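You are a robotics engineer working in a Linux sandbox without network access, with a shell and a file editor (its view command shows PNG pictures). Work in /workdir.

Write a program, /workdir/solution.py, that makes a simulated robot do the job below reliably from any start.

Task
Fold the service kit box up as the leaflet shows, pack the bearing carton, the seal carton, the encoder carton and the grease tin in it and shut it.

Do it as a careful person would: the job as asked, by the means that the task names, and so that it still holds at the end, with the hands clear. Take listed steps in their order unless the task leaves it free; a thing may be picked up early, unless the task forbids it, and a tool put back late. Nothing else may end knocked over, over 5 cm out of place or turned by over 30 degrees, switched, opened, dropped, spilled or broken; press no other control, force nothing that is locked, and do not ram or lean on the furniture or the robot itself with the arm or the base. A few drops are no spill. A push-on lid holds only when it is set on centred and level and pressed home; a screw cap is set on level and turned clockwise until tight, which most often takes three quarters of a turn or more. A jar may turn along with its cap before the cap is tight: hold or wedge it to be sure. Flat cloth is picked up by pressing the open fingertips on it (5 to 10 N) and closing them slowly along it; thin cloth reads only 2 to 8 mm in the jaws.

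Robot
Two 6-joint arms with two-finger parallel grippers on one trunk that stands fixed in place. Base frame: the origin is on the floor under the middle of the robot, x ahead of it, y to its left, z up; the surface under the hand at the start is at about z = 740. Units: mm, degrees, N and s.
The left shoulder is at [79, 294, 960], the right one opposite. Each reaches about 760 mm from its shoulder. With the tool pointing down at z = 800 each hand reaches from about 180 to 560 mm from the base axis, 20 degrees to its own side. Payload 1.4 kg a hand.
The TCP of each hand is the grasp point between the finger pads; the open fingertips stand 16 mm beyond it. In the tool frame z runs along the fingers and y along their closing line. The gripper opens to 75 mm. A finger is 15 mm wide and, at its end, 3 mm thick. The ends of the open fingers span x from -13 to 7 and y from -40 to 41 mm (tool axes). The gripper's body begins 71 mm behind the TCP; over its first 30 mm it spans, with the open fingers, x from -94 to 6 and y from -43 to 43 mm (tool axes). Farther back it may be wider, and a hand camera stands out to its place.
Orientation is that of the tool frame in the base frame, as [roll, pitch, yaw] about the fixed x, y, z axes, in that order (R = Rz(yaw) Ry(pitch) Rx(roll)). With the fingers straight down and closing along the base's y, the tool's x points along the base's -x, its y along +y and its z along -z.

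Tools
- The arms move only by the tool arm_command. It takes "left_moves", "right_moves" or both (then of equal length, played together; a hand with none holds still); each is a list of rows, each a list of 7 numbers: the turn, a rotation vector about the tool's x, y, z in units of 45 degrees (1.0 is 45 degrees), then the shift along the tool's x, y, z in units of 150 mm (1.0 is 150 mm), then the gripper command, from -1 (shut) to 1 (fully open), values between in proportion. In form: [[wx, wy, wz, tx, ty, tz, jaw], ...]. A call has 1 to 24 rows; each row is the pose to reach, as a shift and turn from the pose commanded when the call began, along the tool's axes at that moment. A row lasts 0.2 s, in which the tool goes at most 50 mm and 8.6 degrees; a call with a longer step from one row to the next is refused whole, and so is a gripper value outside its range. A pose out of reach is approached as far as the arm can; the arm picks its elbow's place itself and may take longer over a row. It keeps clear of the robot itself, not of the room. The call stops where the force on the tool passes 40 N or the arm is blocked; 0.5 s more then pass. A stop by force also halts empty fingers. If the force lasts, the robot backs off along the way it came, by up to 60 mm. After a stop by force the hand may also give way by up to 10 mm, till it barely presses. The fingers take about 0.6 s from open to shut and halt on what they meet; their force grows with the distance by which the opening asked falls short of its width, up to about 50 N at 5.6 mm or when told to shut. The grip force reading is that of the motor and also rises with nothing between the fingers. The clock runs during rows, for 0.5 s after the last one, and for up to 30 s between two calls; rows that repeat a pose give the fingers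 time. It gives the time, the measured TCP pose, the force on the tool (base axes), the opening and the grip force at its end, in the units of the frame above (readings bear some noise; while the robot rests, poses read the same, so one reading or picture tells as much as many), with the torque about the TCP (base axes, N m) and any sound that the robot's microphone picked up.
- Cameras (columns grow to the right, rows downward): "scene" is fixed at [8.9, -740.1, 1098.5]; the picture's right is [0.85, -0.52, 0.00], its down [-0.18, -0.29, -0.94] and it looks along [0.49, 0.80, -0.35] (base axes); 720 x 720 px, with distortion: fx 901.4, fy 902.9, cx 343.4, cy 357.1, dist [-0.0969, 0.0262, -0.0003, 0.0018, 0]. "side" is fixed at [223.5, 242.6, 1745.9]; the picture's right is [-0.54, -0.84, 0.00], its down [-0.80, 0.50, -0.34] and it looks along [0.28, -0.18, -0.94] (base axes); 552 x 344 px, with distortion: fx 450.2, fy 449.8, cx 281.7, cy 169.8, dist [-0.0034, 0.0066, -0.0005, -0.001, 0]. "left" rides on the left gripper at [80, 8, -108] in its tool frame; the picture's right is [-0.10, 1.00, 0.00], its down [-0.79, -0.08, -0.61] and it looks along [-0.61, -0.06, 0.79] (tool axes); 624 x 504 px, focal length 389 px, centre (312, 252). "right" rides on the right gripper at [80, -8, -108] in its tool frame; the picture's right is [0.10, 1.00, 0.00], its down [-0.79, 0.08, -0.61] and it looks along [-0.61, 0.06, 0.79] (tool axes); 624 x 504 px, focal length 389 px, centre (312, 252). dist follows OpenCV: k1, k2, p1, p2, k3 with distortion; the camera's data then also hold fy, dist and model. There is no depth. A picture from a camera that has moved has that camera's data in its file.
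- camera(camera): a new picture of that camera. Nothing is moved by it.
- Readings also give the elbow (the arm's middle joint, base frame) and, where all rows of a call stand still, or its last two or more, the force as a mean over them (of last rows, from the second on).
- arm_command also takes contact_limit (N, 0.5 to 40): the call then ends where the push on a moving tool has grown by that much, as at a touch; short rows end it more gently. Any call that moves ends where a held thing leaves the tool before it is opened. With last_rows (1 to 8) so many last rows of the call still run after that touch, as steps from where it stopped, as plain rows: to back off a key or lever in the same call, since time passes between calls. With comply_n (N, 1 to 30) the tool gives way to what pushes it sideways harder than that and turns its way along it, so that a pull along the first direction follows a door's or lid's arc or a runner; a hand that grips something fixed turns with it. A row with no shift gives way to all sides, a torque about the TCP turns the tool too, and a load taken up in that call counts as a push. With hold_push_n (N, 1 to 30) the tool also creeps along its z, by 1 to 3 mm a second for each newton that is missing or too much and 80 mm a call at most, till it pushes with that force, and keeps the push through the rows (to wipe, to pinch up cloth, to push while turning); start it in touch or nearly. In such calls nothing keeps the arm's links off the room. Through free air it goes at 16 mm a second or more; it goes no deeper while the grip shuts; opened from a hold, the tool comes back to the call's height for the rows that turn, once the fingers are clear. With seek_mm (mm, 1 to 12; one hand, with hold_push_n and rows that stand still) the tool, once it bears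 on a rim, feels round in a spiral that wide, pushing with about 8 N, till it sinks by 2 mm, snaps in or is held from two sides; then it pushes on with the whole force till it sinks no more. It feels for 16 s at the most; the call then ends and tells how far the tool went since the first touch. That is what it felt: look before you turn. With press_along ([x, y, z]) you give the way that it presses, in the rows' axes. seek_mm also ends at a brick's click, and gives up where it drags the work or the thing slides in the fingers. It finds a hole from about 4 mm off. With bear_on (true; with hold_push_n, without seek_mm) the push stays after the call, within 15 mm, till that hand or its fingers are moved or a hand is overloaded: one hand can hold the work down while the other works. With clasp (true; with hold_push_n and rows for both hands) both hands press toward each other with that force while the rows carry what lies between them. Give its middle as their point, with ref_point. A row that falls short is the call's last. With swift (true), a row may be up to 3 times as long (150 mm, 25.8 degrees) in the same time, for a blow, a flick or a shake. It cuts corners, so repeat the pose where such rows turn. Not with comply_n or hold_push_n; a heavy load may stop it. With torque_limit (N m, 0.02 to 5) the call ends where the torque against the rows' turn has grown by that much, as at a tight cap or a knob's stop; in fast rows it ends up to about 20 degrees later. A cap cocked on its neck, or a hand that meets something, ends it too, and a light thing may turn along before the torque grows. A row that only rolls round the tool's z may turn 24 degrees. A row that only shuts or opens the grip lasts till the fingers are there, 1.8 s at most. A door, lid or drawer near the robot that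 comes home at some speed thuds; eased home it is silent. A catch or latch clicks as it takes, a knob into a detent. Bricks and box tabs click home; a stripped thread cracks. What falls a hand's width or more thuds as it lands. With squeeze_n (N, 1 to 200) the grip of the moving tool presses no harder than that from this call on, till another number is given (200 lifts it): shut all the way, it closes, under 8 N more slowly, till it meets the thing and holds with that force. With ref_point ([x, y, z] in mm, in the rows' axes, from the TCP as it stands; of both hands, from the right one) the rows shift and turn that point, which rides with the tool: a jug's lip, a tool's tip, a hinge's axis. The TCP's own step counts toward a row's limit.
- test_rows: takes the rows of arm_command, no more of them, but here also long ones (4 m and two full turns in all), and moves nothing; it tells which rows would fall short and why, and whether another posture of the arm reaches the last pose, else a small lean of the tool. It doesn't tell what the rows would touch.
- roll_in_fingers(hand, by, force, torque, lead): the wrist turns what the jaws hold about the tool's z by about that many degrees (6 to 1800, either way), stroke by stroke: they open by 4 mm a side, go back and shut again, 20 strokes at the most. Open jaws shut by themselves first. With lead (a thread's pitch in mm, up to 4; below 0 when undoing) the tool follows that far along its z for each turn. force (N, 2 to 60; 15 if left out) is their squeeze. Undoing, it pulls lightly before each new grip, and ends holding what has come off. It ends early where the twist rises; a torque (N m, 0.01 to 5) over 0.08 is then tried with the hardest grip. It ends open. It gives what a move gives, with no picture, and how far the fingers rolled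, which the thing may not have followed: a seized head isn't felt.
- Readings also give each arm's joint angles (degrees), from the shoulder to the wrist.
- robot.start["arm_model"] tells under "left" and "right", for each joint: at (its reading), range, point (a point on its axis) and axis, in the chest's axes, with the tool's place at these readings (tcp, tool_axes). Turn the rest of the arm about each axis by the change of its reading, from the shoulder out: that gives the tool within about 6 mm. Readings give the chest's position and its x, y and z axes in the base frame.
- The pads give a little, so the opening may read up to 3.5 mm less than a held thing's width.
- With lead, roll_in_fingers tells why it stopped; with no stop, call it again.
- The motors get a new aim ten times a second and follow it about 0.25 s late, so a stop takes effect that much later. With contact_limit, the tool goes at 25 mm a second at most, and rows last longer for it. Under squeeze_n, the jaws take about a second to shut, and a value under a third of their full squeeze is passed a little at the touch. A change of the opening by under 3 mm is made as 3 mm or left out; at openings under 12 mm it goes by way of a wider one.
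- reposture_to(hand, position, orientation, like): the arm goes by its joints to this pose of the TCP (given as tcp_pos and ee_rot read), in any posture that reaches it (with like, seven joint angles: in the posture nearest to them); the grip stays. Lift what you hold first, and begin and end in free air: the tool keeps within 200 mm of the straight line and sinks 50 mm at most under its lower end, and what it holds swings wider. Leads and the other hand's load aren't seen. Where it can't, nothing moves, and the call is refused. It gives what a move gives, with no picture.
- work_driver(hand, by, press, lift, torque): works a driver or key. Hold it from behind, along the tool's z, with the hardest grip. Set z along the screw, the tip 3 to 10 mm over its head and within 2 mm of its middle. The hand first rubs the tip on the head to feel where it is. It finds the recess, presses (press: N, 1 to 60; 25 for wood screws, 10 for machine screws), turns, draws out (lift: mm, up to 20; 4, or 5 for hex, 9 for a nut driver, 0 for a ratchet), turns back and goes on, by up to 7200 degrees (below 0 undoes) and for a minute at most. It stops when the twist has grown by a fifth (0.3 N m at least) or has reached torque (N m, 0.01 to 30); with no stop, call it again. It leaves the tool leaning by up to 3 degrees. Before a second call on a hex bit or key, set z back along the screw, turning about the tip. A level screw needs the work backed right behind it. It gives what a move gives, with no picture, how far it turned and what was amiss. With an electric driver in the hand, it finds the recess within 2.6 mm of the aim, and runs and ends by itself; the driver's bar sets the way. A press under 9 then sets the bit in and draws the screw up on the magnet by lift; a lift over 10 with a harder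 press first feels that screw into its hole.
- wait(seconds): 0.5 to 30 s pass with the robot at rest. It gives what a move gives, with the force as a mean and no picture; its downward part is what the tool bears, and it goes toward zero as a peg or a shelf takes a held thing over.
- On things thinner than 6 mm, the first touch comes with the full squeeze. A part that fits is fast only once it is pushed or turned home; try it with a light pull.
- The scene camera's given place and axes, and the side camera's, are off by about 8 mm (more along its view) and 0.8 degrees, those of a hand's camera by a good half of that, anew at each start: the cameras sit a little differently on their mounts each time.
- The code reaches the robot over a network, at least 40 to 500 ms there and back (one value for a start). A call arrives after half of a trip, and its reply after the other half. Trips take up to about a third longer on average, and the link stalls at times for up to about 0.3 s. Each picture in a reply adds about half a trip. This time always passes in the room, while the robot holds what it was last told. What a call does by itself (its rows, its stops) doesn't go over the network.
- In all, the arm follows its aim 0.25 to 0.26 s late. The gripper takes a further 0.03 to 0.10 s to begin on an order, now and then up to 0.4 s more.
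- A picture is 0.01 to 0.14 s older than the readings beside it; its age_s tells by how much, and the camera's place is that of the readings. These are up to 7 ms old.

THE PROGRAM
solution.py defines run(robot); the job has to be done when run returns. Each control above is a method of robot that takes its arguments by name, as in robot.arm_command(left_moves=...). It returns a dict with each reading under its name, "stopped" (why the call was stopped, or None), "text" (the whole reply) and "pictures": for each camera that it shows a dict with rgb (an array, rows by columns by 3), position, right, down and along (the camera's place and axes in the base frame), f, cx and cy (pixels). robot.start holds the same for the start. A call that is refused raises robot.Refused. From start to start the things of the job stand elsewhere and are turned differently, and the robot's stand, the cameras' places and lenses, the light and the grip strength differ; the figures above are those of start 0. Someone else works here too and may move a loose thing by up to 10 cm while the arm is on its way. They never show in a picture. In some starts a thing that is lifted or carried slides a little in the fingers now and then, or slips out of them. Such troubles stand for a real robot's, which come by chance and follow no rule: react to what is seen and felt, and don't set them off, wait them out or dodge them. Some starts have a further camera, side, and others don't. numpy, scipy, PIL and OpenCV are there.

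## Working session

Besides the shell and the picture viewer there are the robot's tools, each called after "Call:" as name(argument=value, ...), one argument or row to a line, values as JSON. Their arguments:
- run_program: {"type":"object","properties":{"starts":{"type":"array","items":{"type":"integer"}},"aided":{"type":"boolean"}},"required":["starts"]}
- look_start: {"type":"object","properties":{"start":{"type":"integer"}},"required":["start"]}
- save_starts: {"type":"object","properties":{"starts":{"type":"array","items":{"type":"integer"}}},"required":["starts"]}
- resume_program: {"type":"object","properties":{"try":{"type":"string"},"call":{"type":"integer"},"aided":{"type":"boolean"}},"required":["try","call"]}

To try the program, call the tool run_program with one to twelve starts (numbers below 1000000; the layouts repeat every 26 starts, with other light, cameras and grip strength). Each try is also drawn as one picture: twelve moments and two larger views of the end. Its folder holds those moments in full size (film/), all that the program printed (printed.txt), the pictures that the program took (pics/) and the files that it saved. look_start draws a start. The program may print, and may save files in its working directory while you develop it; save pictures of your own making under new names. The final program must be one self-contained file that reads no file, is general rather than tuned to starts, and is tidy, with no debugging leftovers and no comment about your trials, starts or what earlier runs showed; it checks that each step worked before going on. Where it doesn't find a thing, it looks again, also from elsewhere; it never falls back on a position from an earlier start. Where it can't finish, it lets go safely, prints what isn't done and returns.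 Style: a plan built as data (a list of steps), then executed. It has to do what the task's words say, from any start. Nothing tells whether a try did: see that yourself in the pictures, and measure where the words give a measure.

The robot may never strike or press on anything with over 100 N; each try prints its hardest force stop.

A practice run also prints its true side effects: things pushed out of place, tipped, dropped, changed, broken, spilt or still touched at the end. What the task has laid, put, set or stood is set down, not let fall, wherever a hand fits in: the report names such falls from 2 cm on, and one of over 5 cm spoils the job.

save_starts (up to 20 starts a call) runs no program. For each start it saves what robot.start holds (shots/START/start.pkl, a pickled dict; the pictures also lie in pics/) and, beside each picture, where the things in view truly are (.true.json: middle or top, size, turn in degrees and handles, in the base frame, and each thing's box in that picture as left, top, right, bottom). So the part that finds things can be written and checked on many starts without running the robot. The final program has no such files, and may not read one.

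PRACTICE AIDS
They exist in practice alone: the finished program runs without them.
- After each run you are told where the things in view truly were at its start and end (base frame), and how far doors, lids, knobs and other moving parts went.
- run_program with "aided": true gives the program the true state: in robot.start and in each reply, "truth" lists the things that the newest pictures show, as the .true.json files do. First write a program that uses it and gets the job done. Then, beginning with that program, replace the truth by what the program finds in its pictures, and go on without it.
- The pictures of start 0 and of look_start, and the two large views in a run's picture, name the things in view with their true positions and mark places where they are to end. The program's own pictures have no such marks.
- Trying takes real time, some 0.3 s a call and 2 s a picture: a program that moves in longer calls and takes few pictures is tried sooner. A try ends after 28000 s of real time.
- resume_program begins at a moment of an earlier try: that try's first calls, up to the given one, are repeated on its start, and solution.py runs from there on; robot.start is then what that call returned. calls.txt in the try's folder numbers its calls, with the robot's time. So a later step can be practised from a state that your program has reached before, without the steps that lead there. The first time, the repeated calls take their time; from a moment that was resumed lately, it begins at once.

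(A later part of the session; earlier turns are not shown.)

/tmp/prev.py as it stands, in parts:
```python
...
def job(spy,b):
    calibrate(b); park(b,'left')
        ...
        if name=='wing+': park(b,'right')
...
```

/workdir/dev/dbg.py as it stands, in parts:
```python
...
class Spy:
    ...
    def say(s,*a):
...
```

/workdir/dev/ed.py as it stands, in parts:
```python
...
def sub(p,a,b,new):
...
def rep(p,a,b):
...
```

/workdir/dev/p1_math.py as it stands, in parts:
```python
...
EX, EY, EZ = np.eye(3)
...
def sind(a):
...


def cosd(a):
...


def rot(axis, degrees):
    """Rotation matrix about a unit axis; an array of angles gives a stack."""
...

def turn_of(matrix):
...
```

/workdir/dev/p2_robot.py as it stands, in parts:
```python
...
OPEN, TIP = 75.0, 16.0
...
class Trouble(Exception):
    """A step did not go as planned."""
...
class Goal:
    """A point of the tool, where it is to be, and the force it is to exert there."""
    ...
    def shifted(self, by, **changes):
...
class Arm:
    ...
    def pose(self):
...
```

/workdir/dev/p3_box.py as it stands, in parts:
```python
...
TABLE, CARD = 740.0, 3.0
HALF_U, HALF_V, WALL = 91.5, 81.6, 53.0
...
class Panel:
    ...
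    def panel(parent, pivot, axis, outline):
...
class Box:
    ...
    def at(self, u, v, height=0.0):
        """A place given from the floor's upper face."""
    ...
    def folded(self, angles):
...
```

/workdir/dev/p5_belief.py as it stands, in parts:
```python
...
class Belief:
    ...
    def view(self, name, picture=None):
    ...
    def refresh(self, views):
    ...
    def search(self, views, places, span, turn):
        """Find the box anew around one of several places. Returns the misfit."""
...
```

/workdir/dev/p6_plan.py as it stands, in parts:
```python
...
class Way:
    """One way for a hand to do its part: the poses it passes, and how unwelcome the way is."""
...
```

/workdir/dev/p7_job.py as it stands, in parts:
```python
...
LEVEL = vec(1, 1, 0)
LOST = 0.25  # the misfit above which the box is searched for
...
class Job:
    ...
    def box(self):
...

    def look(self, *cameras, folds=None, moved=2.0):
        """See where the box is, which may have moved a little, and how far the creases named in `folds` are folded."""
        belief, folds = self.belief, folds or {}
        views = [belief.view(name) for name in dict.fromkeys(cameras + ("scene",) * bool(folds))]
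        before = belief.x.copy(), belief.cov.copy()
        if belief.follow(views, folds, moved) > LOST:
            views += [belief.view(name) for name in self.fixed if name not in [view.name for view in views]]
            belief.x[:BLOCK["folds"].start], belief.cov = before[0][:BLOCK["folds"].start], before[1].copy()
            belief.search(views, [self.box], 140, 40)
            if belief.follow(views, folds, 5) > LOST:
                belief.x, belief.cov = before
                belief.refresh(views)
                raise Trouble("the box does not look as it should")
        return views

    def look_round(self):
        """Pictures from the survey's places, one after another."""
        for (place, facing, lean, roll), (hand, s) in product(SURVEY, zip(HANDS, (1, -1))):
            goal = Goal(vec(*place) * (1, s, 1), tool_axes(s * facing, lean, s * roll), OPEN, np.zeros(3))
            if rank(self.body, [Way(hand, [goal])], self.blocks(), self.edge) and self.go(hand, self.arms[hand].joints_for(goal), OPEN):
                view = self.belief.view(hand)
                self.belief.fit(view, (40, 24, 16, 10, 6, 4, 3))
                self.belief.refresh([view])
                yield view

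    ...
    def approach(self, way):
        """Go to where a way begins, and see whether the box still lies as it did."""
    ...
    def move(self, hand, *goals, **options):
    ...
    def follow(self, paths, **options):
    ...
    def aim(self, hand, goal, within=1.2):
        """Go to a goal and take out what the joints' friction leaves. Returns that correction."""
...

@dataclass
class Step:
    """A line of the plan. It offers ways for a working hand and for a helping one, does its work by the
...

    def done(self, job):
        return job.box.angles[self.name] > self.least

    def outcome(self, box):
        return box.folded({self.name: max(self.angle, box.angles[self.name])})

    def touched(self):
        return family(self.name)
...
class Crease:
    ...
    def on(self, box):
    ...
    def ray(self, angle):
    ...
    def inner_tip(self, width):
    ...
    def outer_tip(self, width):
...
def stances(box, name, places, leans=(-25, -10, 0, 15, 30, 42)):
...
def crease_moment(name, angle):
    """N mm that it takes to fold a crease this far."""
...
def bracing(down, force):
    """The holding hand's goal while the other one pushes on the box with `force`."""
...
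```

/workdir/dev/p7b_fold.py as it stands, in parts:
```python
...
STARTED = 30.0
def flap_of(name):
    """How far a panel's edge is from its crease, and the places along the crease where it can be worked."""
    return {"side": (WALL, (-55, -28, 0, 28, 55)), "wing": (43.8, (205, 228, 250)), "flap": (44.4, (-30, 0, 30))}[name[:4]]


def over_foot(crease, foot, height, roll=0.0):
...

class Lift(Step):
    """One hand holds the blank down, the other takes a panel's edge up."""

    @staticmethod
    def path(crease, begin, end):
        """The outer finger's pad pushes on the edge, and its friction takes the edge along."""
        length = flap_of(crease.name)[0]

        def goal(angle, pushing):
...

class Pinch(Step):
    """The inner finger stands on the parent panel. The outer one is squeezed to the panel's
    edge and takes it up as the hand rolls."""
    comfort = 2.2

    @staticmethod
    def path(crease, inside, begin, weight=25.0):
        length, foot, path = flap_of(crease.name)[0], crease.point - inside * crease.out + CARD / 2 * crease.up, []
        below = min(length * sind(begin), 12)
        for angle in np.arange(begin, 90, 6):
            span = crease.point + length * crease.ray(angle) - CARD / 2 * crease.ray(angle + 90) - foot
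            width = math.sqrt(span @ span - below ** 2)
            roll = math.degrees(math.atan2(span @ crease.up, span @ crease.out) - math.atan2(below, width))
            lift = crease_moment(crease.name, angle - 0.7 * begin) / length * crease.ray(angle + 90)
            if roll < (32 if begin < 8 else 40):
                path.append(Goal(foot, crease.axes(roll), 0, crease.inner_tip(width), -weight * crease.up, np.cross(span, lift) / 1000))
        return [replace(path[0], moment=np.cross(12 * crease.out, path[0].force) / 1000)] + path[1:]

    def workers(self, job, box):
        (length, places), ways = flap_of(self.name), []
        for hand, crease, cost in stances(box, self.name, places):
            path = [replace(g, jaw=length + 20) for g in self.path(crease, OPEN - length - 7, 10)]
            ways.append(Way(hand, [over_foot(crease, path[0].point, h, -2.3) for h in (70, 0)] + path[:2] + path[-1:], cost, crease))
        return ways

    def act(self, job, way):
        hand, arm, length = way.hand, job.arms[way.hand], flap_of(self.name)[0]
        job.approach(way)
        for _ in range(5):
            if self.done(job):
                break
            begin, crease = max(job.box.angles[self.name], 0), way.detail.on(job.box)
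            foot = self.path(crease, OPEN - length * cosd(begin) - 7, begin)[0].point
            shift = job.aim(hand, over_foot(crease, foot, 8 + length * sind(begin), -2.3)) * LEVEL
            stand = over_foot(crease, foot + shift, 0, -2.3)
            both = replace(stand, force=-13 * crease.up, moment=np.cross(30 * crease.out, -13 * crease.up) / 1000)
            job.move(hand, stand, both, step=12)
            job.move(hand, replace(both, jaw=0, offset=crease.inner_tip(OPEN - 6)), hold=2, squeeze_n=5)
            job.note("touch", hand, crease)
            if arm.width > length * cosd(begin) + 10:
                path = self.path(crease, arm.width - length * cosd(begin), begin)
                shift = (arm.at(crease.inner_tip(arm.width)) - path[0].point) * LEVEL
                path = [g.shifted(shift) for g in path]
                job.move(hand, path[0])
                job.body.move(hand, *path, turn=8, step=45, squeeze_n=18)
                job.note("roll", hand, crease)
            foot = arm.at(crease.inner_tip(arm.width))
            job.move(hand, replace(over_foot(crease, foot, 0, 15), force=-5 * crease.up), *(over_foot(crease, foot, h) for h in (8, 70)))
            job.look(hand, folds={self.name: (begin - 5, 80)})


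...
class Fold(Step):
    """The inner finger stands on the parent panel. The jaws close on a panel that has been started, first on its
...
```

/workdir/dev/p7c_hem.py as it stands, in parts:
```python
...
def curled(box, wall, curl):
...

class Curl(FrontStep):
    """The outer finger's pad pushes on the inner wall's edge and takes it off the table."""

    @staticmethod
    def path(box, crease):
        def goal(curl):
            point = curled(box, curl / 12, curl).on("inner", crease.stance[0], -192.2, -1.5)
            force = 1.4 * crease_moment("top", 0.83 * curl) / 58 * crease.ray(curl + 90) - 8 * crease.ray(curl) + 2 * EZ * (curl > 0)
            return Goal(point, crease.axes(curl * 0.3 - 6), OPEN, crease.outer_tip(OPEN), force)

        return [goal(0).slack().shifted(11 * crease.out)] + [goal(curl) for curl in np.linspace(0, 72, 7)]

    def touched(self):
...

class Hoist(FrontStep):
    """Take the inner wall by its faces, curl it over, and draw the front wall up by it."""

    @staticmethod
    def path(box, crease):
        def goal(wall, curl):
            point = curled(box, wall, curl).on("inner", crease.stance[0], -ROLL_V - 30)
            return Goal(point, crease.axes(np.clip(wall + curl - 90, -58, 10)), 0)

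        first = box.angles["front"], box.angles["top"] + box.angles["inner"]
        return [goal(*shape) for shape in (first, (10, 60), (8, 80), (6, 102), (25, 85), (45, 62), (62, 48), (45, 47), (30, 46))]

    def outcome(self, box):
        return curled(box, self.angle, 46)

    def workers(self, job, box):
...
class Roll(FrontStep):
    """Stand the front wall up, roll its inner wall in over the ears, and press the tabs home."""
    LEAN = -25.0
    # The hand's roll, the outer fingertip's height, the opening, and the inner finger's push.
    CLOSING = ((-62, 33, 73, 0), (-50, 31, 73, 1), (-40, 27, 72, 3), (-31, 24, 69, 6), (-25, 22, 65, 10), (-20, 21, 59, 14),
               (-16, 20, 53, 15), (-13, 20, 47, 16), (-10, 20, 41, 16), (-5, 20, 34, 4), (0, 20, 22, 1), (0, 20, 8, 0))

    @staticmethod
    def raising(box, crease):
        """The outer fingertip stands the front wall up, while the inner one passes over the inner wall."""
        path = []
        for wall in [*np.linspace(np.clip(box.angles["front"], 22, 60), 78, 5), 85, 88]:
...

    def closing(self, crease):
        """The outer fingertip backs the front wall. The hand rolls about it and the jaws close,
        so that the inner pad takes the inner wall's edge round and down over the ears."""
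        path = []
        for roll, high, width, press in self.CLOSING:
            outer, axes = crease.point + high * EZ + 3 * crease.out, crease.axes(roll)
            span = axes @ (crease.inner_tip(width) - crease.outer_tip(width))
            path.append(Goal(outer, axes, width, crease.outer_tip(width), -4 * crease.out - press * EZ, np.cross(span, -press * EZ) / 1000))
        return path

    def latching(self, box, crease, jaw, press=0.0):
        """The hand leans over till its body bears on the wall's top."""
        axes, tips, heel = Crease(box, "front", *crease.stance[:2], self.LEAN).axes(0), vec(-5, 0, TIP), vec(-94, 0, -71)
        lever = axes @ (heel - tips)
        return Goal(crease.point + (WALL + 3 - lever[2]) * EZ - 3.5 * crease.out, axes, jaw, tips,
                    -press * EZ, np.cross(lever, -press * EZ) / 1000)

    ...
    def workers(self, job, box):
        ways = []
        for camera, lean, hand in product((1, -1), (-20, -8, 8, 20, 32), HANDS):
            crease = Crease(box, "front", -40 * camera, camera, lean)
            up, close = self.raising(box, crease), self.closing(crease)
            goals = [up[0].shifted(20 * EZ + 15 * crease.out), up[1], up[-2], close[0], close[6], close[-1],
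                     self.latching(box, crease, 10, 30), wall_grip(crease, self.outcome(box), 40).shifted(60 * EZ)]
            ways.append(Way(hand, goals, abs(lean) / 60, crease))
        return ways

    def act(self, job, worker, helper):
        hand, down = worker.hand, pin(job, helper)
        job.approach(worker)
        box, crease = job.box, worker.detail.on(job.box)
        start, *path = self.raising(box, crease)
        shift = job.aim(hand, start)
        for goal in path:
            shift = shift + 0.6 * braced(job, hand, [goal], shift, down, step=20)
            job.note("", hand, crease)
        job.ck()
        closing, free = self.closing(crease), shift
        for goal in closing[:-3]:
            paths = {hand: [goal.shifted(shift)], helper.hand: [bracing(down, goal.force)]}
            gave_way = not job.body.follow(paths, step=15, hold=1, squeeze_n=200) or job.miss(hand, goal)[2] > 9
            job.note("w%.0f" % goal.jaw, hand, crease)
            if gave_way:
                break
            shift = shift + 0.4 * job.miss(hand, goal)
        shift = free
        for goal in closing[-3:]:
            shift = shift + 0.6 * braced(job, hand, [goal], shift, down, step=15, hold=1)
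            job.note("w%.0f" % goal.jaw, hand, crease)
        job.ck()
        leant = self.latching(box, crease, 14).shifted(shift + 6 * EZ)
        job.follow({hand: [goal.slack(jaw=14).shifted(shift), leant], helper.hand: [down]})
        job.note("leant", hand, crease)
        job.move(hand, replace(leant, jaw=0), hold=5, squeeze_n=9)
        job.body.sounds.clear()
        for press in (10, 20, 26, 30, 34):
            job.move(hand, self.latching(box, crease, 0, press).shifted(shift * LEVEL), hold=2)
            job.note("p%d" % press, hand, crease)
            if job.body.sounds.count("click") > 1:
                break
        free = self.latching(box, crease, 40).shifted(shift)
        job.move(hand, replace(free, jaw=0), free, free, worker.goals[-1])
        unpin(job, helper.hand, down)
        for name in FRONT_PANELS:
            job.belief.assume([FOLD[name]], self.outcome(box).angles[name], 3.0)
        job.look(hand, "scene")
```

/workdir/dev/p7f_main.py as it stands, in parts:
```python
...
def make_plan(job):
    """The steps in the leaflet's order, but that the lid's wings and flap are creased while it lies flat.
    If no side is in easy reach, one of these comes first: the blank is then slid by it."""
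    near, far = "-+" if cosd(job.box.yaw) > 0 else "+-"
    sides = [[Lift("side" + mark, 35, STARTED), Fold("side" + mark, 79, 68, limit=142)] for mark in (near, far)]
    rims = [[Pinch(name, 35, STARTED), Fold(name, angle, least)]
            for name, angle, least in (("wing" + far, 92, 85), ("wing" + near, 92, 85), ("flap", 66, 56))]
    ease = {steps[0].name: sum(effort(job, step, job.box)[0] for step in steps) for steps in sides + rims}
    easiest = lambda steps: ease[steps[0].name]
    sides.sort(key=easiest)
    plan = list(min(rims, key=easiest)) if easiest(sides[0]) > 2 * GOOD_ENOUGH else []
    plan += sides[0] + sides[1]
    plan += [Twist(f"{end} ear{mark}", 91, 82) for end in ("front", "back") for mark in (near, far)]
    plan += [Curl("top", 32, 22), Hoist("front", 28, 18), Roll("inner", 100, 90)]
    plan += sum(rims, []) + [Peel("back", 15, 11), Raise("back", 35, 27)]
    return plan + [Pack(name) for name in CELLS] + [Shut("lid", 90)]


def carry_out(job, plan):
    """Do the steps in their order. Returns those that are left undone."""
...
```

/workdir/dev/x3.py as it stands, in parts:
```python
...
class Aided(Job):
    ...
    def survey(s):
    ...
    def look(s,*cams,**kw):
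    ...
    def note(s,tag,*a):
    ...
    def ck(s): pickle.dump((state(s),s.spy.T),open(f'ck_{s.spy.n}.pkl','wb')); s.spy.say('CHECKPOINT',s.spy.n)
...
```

View /workdir/tmp/o.png

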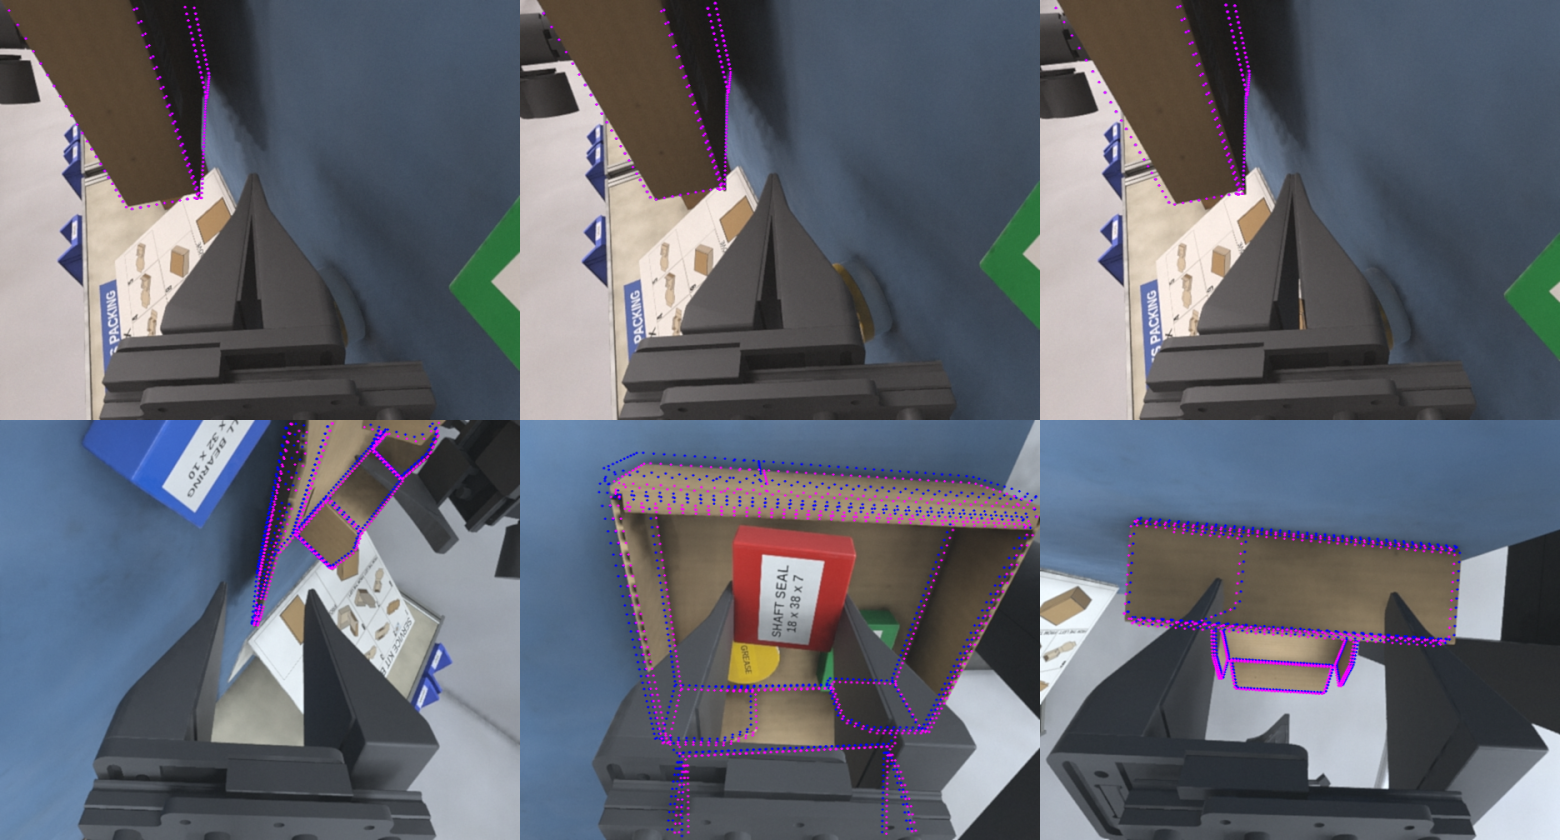

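```bash
cd /workdir/dev; cat ed.py; cp -r /workdir/dev /workdir/tmp/dev_092; python3 - <<'EOF'
from ed import *
sub('p7','    def look(self','    def look_round','''    def look(self, *cameras, folds=None, moved=2.0):
        """See where the box is, which may have moved a little, and how far the creases named in `folds` are folded.
        If the pictures speak against the result, the fixed cameras are asked too, and then the box is searched for."""
        belief, folds = self.belief, folds or {}
        views = [belief.view(name) for name in dict.fromkeys(cameras + ("scene",) * bool(folds))]
        before = belief.x.copy(), belief.cov.copy()
        if belief.follow(views, folds, moved) < LOST:
            return views
        views += [belief.view(name) for name in self.fixed if name not in [view.name for view in views]]
        for searching in ([], [view for view in views if view.name in self.fixed], views):
            belief.x, belief.cov = before[0].copy(), before[1].copy()
            if searching:
                belief.search(searching, [self.box], 140, 40)
            if belief.follow(views, folds, 5) < LOST:
                return views
        belief.x, belief.cov = before
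        belief.refresh(views)
        raise Trouble("the box does not look as it should")

''')
rep('p7b','''    return {"side": (WALL, (-55, -28, 0, 28, 55)), "wing": (43.8, (205, 228, 250)), "flap": (44.4, (-30, 0, 30))}[name[:4]]''',
'''    return {"side": (WALL, (-55, -28, 0, 28, 55)), "wing": (43.8, (205, 228, 250)),
            "flap": (44.4, (-30, 0, 30)), "top": (57.6, (-14, 0, 14))}[name[:4]]''')
sub('p7b','class Lift(Step)','@dataclass\nclass Fold','''class Pinch(Step):
    """The inner finger stands on the parent panel. The outer one is squeezed to the panel's edge and takes it up
    as the hand rolls. The jaws close a little faster than they need to: the inner finger creeps, and its friction sets the squeeze."""
    comfort = 2.2

    @staticmethod
    def path(crease, inside, begin, weight=25.0):
        length, path = flap_of(crease.name)[0], []
        below = min(length * sind(begin), 18)
        for angle in np.arange(begin, 90, 6):
            foot = crease.point - (inside - (angle - begin) / 9) * crease.out + CARD / 2 * crease.up
            span = crease.point + length * crease.ray(angle) - CARD / 2 * crease.ray(angle + 90) - foot
            width = math.sqrt(span @ span - below ** 2)
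            roll = math.degrees(math.atan2(span @ crease.up, span @ crease.out) - math.atan2(below, width))
            lift = crease_moment(crease.name, angle - 0.7 * begin) / length * crease.ray(angle + 90)
            if roll < 40:
                path.append(Goal(foot, crease.axes(roll), width - 3.5, crease.inner_tip(width), -weight * crease.up, np.cross(span, lift) / 1000))
        return [replace(path[0], moment=np.cross(12 * crease.out, path[0].force) / 1000)] + path[1:]

    def workers(self, job, box):
        (length, places), ways = flap_of(self.name), []
        for hand, crease, cost in stances(box, self.name, places):
            path = self.path(crease, OPEN - length - 7, 10)
            ways.append(Way(hand, [over_foot(crease, path[0].point, h, -2.3) for h in (70, 0)] + path[:2] + path[-1:], cost, crease))
        return ways

    def act(self, job, way):
        hand, arm, length = way.hand, job.arms[way.hand], flap_of(self.name)[0]
        job.approach(way)
        for _ in range(5):
            if self.done(job):
                break
            begin, crease = max(job.box.angles[self.name], 0), way.detail.on(job.box)
            foot = self.path(crease, OPEN - length * cosd(begin) - 7, begin)[0].point
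            shift = job.aim(hand, over_foot(crease, foot, 8 + length * sind(begin), -2.3)) * LEVEL
            stand = over_foot(crease, foot + shift, 0, -2.3)
            both = replace(stand, force=-13 * crease.up, moment=np.cross(30 * crease.out, -13 * crease.up) / 1000)
            job.move(hand, stand, both, step=12)
            job.move(hand, replace(both, jaw=0, offset=crease.inner_tip(OPEN - 6)), hold=2, squeeze_n=5)
            job.note("touch", hand, crease)
            if arm.width > length * cosd(begin) + 3:
                path = self.path(crease, arm.width - length * cosd(begin), begin)
                shift = (arm.at(crease.inner_tip(arm.width)) - path[0].point) * LEVEL
                path = [g.shifted(shift) for g in path]
                job.move(hand, replace(path[0], jaw=0))
                for part in (path[:1], path[1:3], path[3:5], path[5:]):
                    job.body.move(hand, *part, turn=8, step=45, squeeze_n=40)
                    job.note("roll %.1f" % part[-1].jaw, hand, crease)
            foot = arm.at(crease.inner_tip(arm.width))
            job.move(hand, replace(over_foot(crease, foot, 0, 15), force=-5 * crease.up), *(over_foot(crease, foot, h) for h in (8, 70)))
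            job.look(hand, folds={self.name: (begin - 5, 80)})


''')
sub('p7c','class Curl(','class Hoist','')
rep('p7c','-58, 10)), 0)','-58, 18)), 0)')
rep('p7c','(6, 102), (25, 85), (45, 62), (62, 48)','(5, 108), (25, 90), (45, 66), (62, 50)')
rep('p7c','''    def outcome(self, box):
        return curled(box, self.angle, 46)
''','''    def done(self, job):
        angles = job.box.angles
        return angles["front"] > self.least and angles["top"] + angles["inner"] > 33

    def outcome(self, box):
        return curled(box, self.angle, 46)
''')
sub('p7c','    # The hand\'s roll, the outer','    @staticmethod\n    def raising','''    # The hand's roll, the outer fingertip's height, the opening, and how hard the hand pushes inward and down.
    CLOSING = ((-66, 34, 66, 9, 0), (-54, 31, 61, 7, 2), (-43, 30, 57, 5, 4), (-30, 29, 51, 4, 7), (-16, 28, 45, 4, 8),
               (-4, 27, 37, 5, 7), (0, 23, 28, 6, 7), (0, 20, 18, 6, 7), (0, 17, 5, 6, 7))

''')
sub('p7c','    def closing(self','    def latching','''    def closing(self, crease):
        """The outer fingertip backs the front wall. The hand rolls about it and the jaws close,
        so that the inner fingertip bears on the inner wall's face and takes it round and down over the ears."""
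        path = []
        for roll, high, width, inward, press in self.CLOSING:
            outer, axes = crease.point + high * EZ + CARD / 2 * crease.out, crease.axes(roll)
            span = axes @ (crease.inner_tip(width) - crease.outer_tip(width))
            path.append(Goal(outer, axes, width, crease.outer_tip(width), -inward * crease.out - press * EZ, np.cross(span, -press * EZ) / 1000))
        return path

''')
rep('p7c','close[0], close[6], close[-1]','close[0], close[4], close[-1]')
sub('p7c','        closing, free = self.closing','        job.ck()\n        leant','''        turn = 0.0
        job.body.sounds.clear()
        for goal in self.closing(crease):
            for _ in range(3):
                told = goal.shifted(shift, axes=rot(crease.axis, turn) @ goal.axes)
                job.follow({hand: [told], helper.hand: [bracing(down, goal.force)]}, step=15, squeeze_n=35)
                miss, lag = job.miss(hand, goal), turn_of(goal.axes @ job.arms[hand].pose()[1].T) @ crease.axis
                shift, turn = np.clip(shift + 0.5 * miss, -30, 30), np.clip(turn + 0.6 * lag, -14, 14)
                job.note("w%.0f" % goal.jaw, hand, crease)
                if np.radians(lag) * goal.jaw - miss[2] < 5:
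                    break
''')
rep('p7c','''        job.body.sounds.clear()
        for press in (10, 20, 26, 30, 34):
            job.move(hand, self.latching(box, crease, 0, press).shifted(shift * LEVEL), hold=2)
            job.note("p%d" % press, hand, crease)
            if job.body.sounds.count("click") > 1:
                break
''','''        for press in (10, 20, 26, 30, 34):
            if job.body.sounds.count("click") > 1:
                break
            job.move(hand, self.latching(box, crease, 0, press).shifted(shift * LEVEL), hold=2)
            job.note("p%d" % press, hand, crease)
''')
rep('p7f','''[[Lift("side" + mark, 35, STARTED), Fold("side" + mark, 79, 68, limit=142)]''','''[[Pinch("side" + mark, 35, STARTED), Fold("side" + mark, 92, 76, limit=156)]''')
rep('p7f','''    plan += sides[0] + sides[1]
''','''    plan += sides[0] + sides[1] + [Pinch("top", 30, 22)]
''')
rep('p7f','Curl("top", 32, 22), ','')
EOF
cd /workdir; cat > tmp/body.txt <<'EOF'
job.survey()
plan=make_plan(job); plan=plan[:[str(s) for s in plan].index('roll inner')+1]
job.spy.say('LEFT',[str(s) for s in carry_out(job,plan)])
EOF
bash dev/mk.sh < tmp/body.txt; python3 -c "import solution"; cat dev/mk.sh
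```

```text
import glob
def path(p): return (glob.glob(f'/workdir/dev/{p}_*.py')+glob.glob(f'/workdir/dev/{p}.py'))[0]
def sub(p,a,b,new):
    p=path(p); s=open(p).read(); i=s.index(a); j=s.index(b,i) if b else len(s); open(p,'w').write(s[:i]+new+s[j:])
def rep(p,a,b):
    p=path(p); s=open(p).read(); assert a in s,a; open(p,'w').write(s.replace(a,b))
cd /workdir; (cat dev/p1_math.py dev/p1b_shape.py dev/p2_robot.py dev/p3_box.py dev/p4_see.py dev/p5_belief.py dev/p5b_find.py dev/p6_plan.py dev/p7*.py dev/dbg.py dev/x3.py; echo; echo "def work(job):"; sed 's/^/    /'; cat <<G
def run(robot):
    spy=Spy(robot); job=Aided(spy)
    try: work(job)
    except Trouble as e: spy.say('TROUBLE',e)
    finally: spy.dump()
G
) > solution.py
```

```bash
cd /workdir; ls; ls dev; wc -l dev/p*.py solution.py; cat tmp/body.txt; python3 -c "import solution; print('ok')"
```

```text
dev
old
old2
pics
runs
shots
solution.py
start0
tmp
br.sh
cal1.py
cal2.py
cal3.py
coll.py
core0.py
dbg.py
ed.py
exp0.py
fake.py
kin0.py
lg.py
mk.sh
mk0.sh
old_shape.py
p1_math.py
p1b_shape.py
p2_robot.py
p3_box.py
p4_see.py
p5_belief.py
p5b_find.py
p6_plan.py
p7_job.py
p7a_slide.py
p7b_fold.py
p7c_hem.py
p7d_lid.py
p7e_pack.py
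p7f_main.py
replay.py
sheet.py
snaps.py
tr.sh
util.py
vis.py
x1.py
x2.py
x3.py
   134 dev/p1_math.py
    43 dev/p1b_shape.py
   171 dev/p2_robot.py
   134 dev/p3_box.py
   205 dev/p4_see.py
   201 dev/p5_belief.py
    46 dev/p5b_find.py
   159 dev/p6_plan.py
   344 dev/p7_job.py
   121 dev/p7a_slide.py
   192 dev/p7b_fold.py
   154 dev/p7c_hem.py
   169 dev/p7d_lid.py
    92 dev/p7e_pack.py
    42 dev/p7f_main.py
  2306 solution.py
  4513 total
job.survey()
plan=make_plan(job); plan=plan[:[str(s) for s in plan].index('roll inner')+1]
job.spy.say('LEFT',[str(s) for s in carry_out(job,plan)])
ok
```

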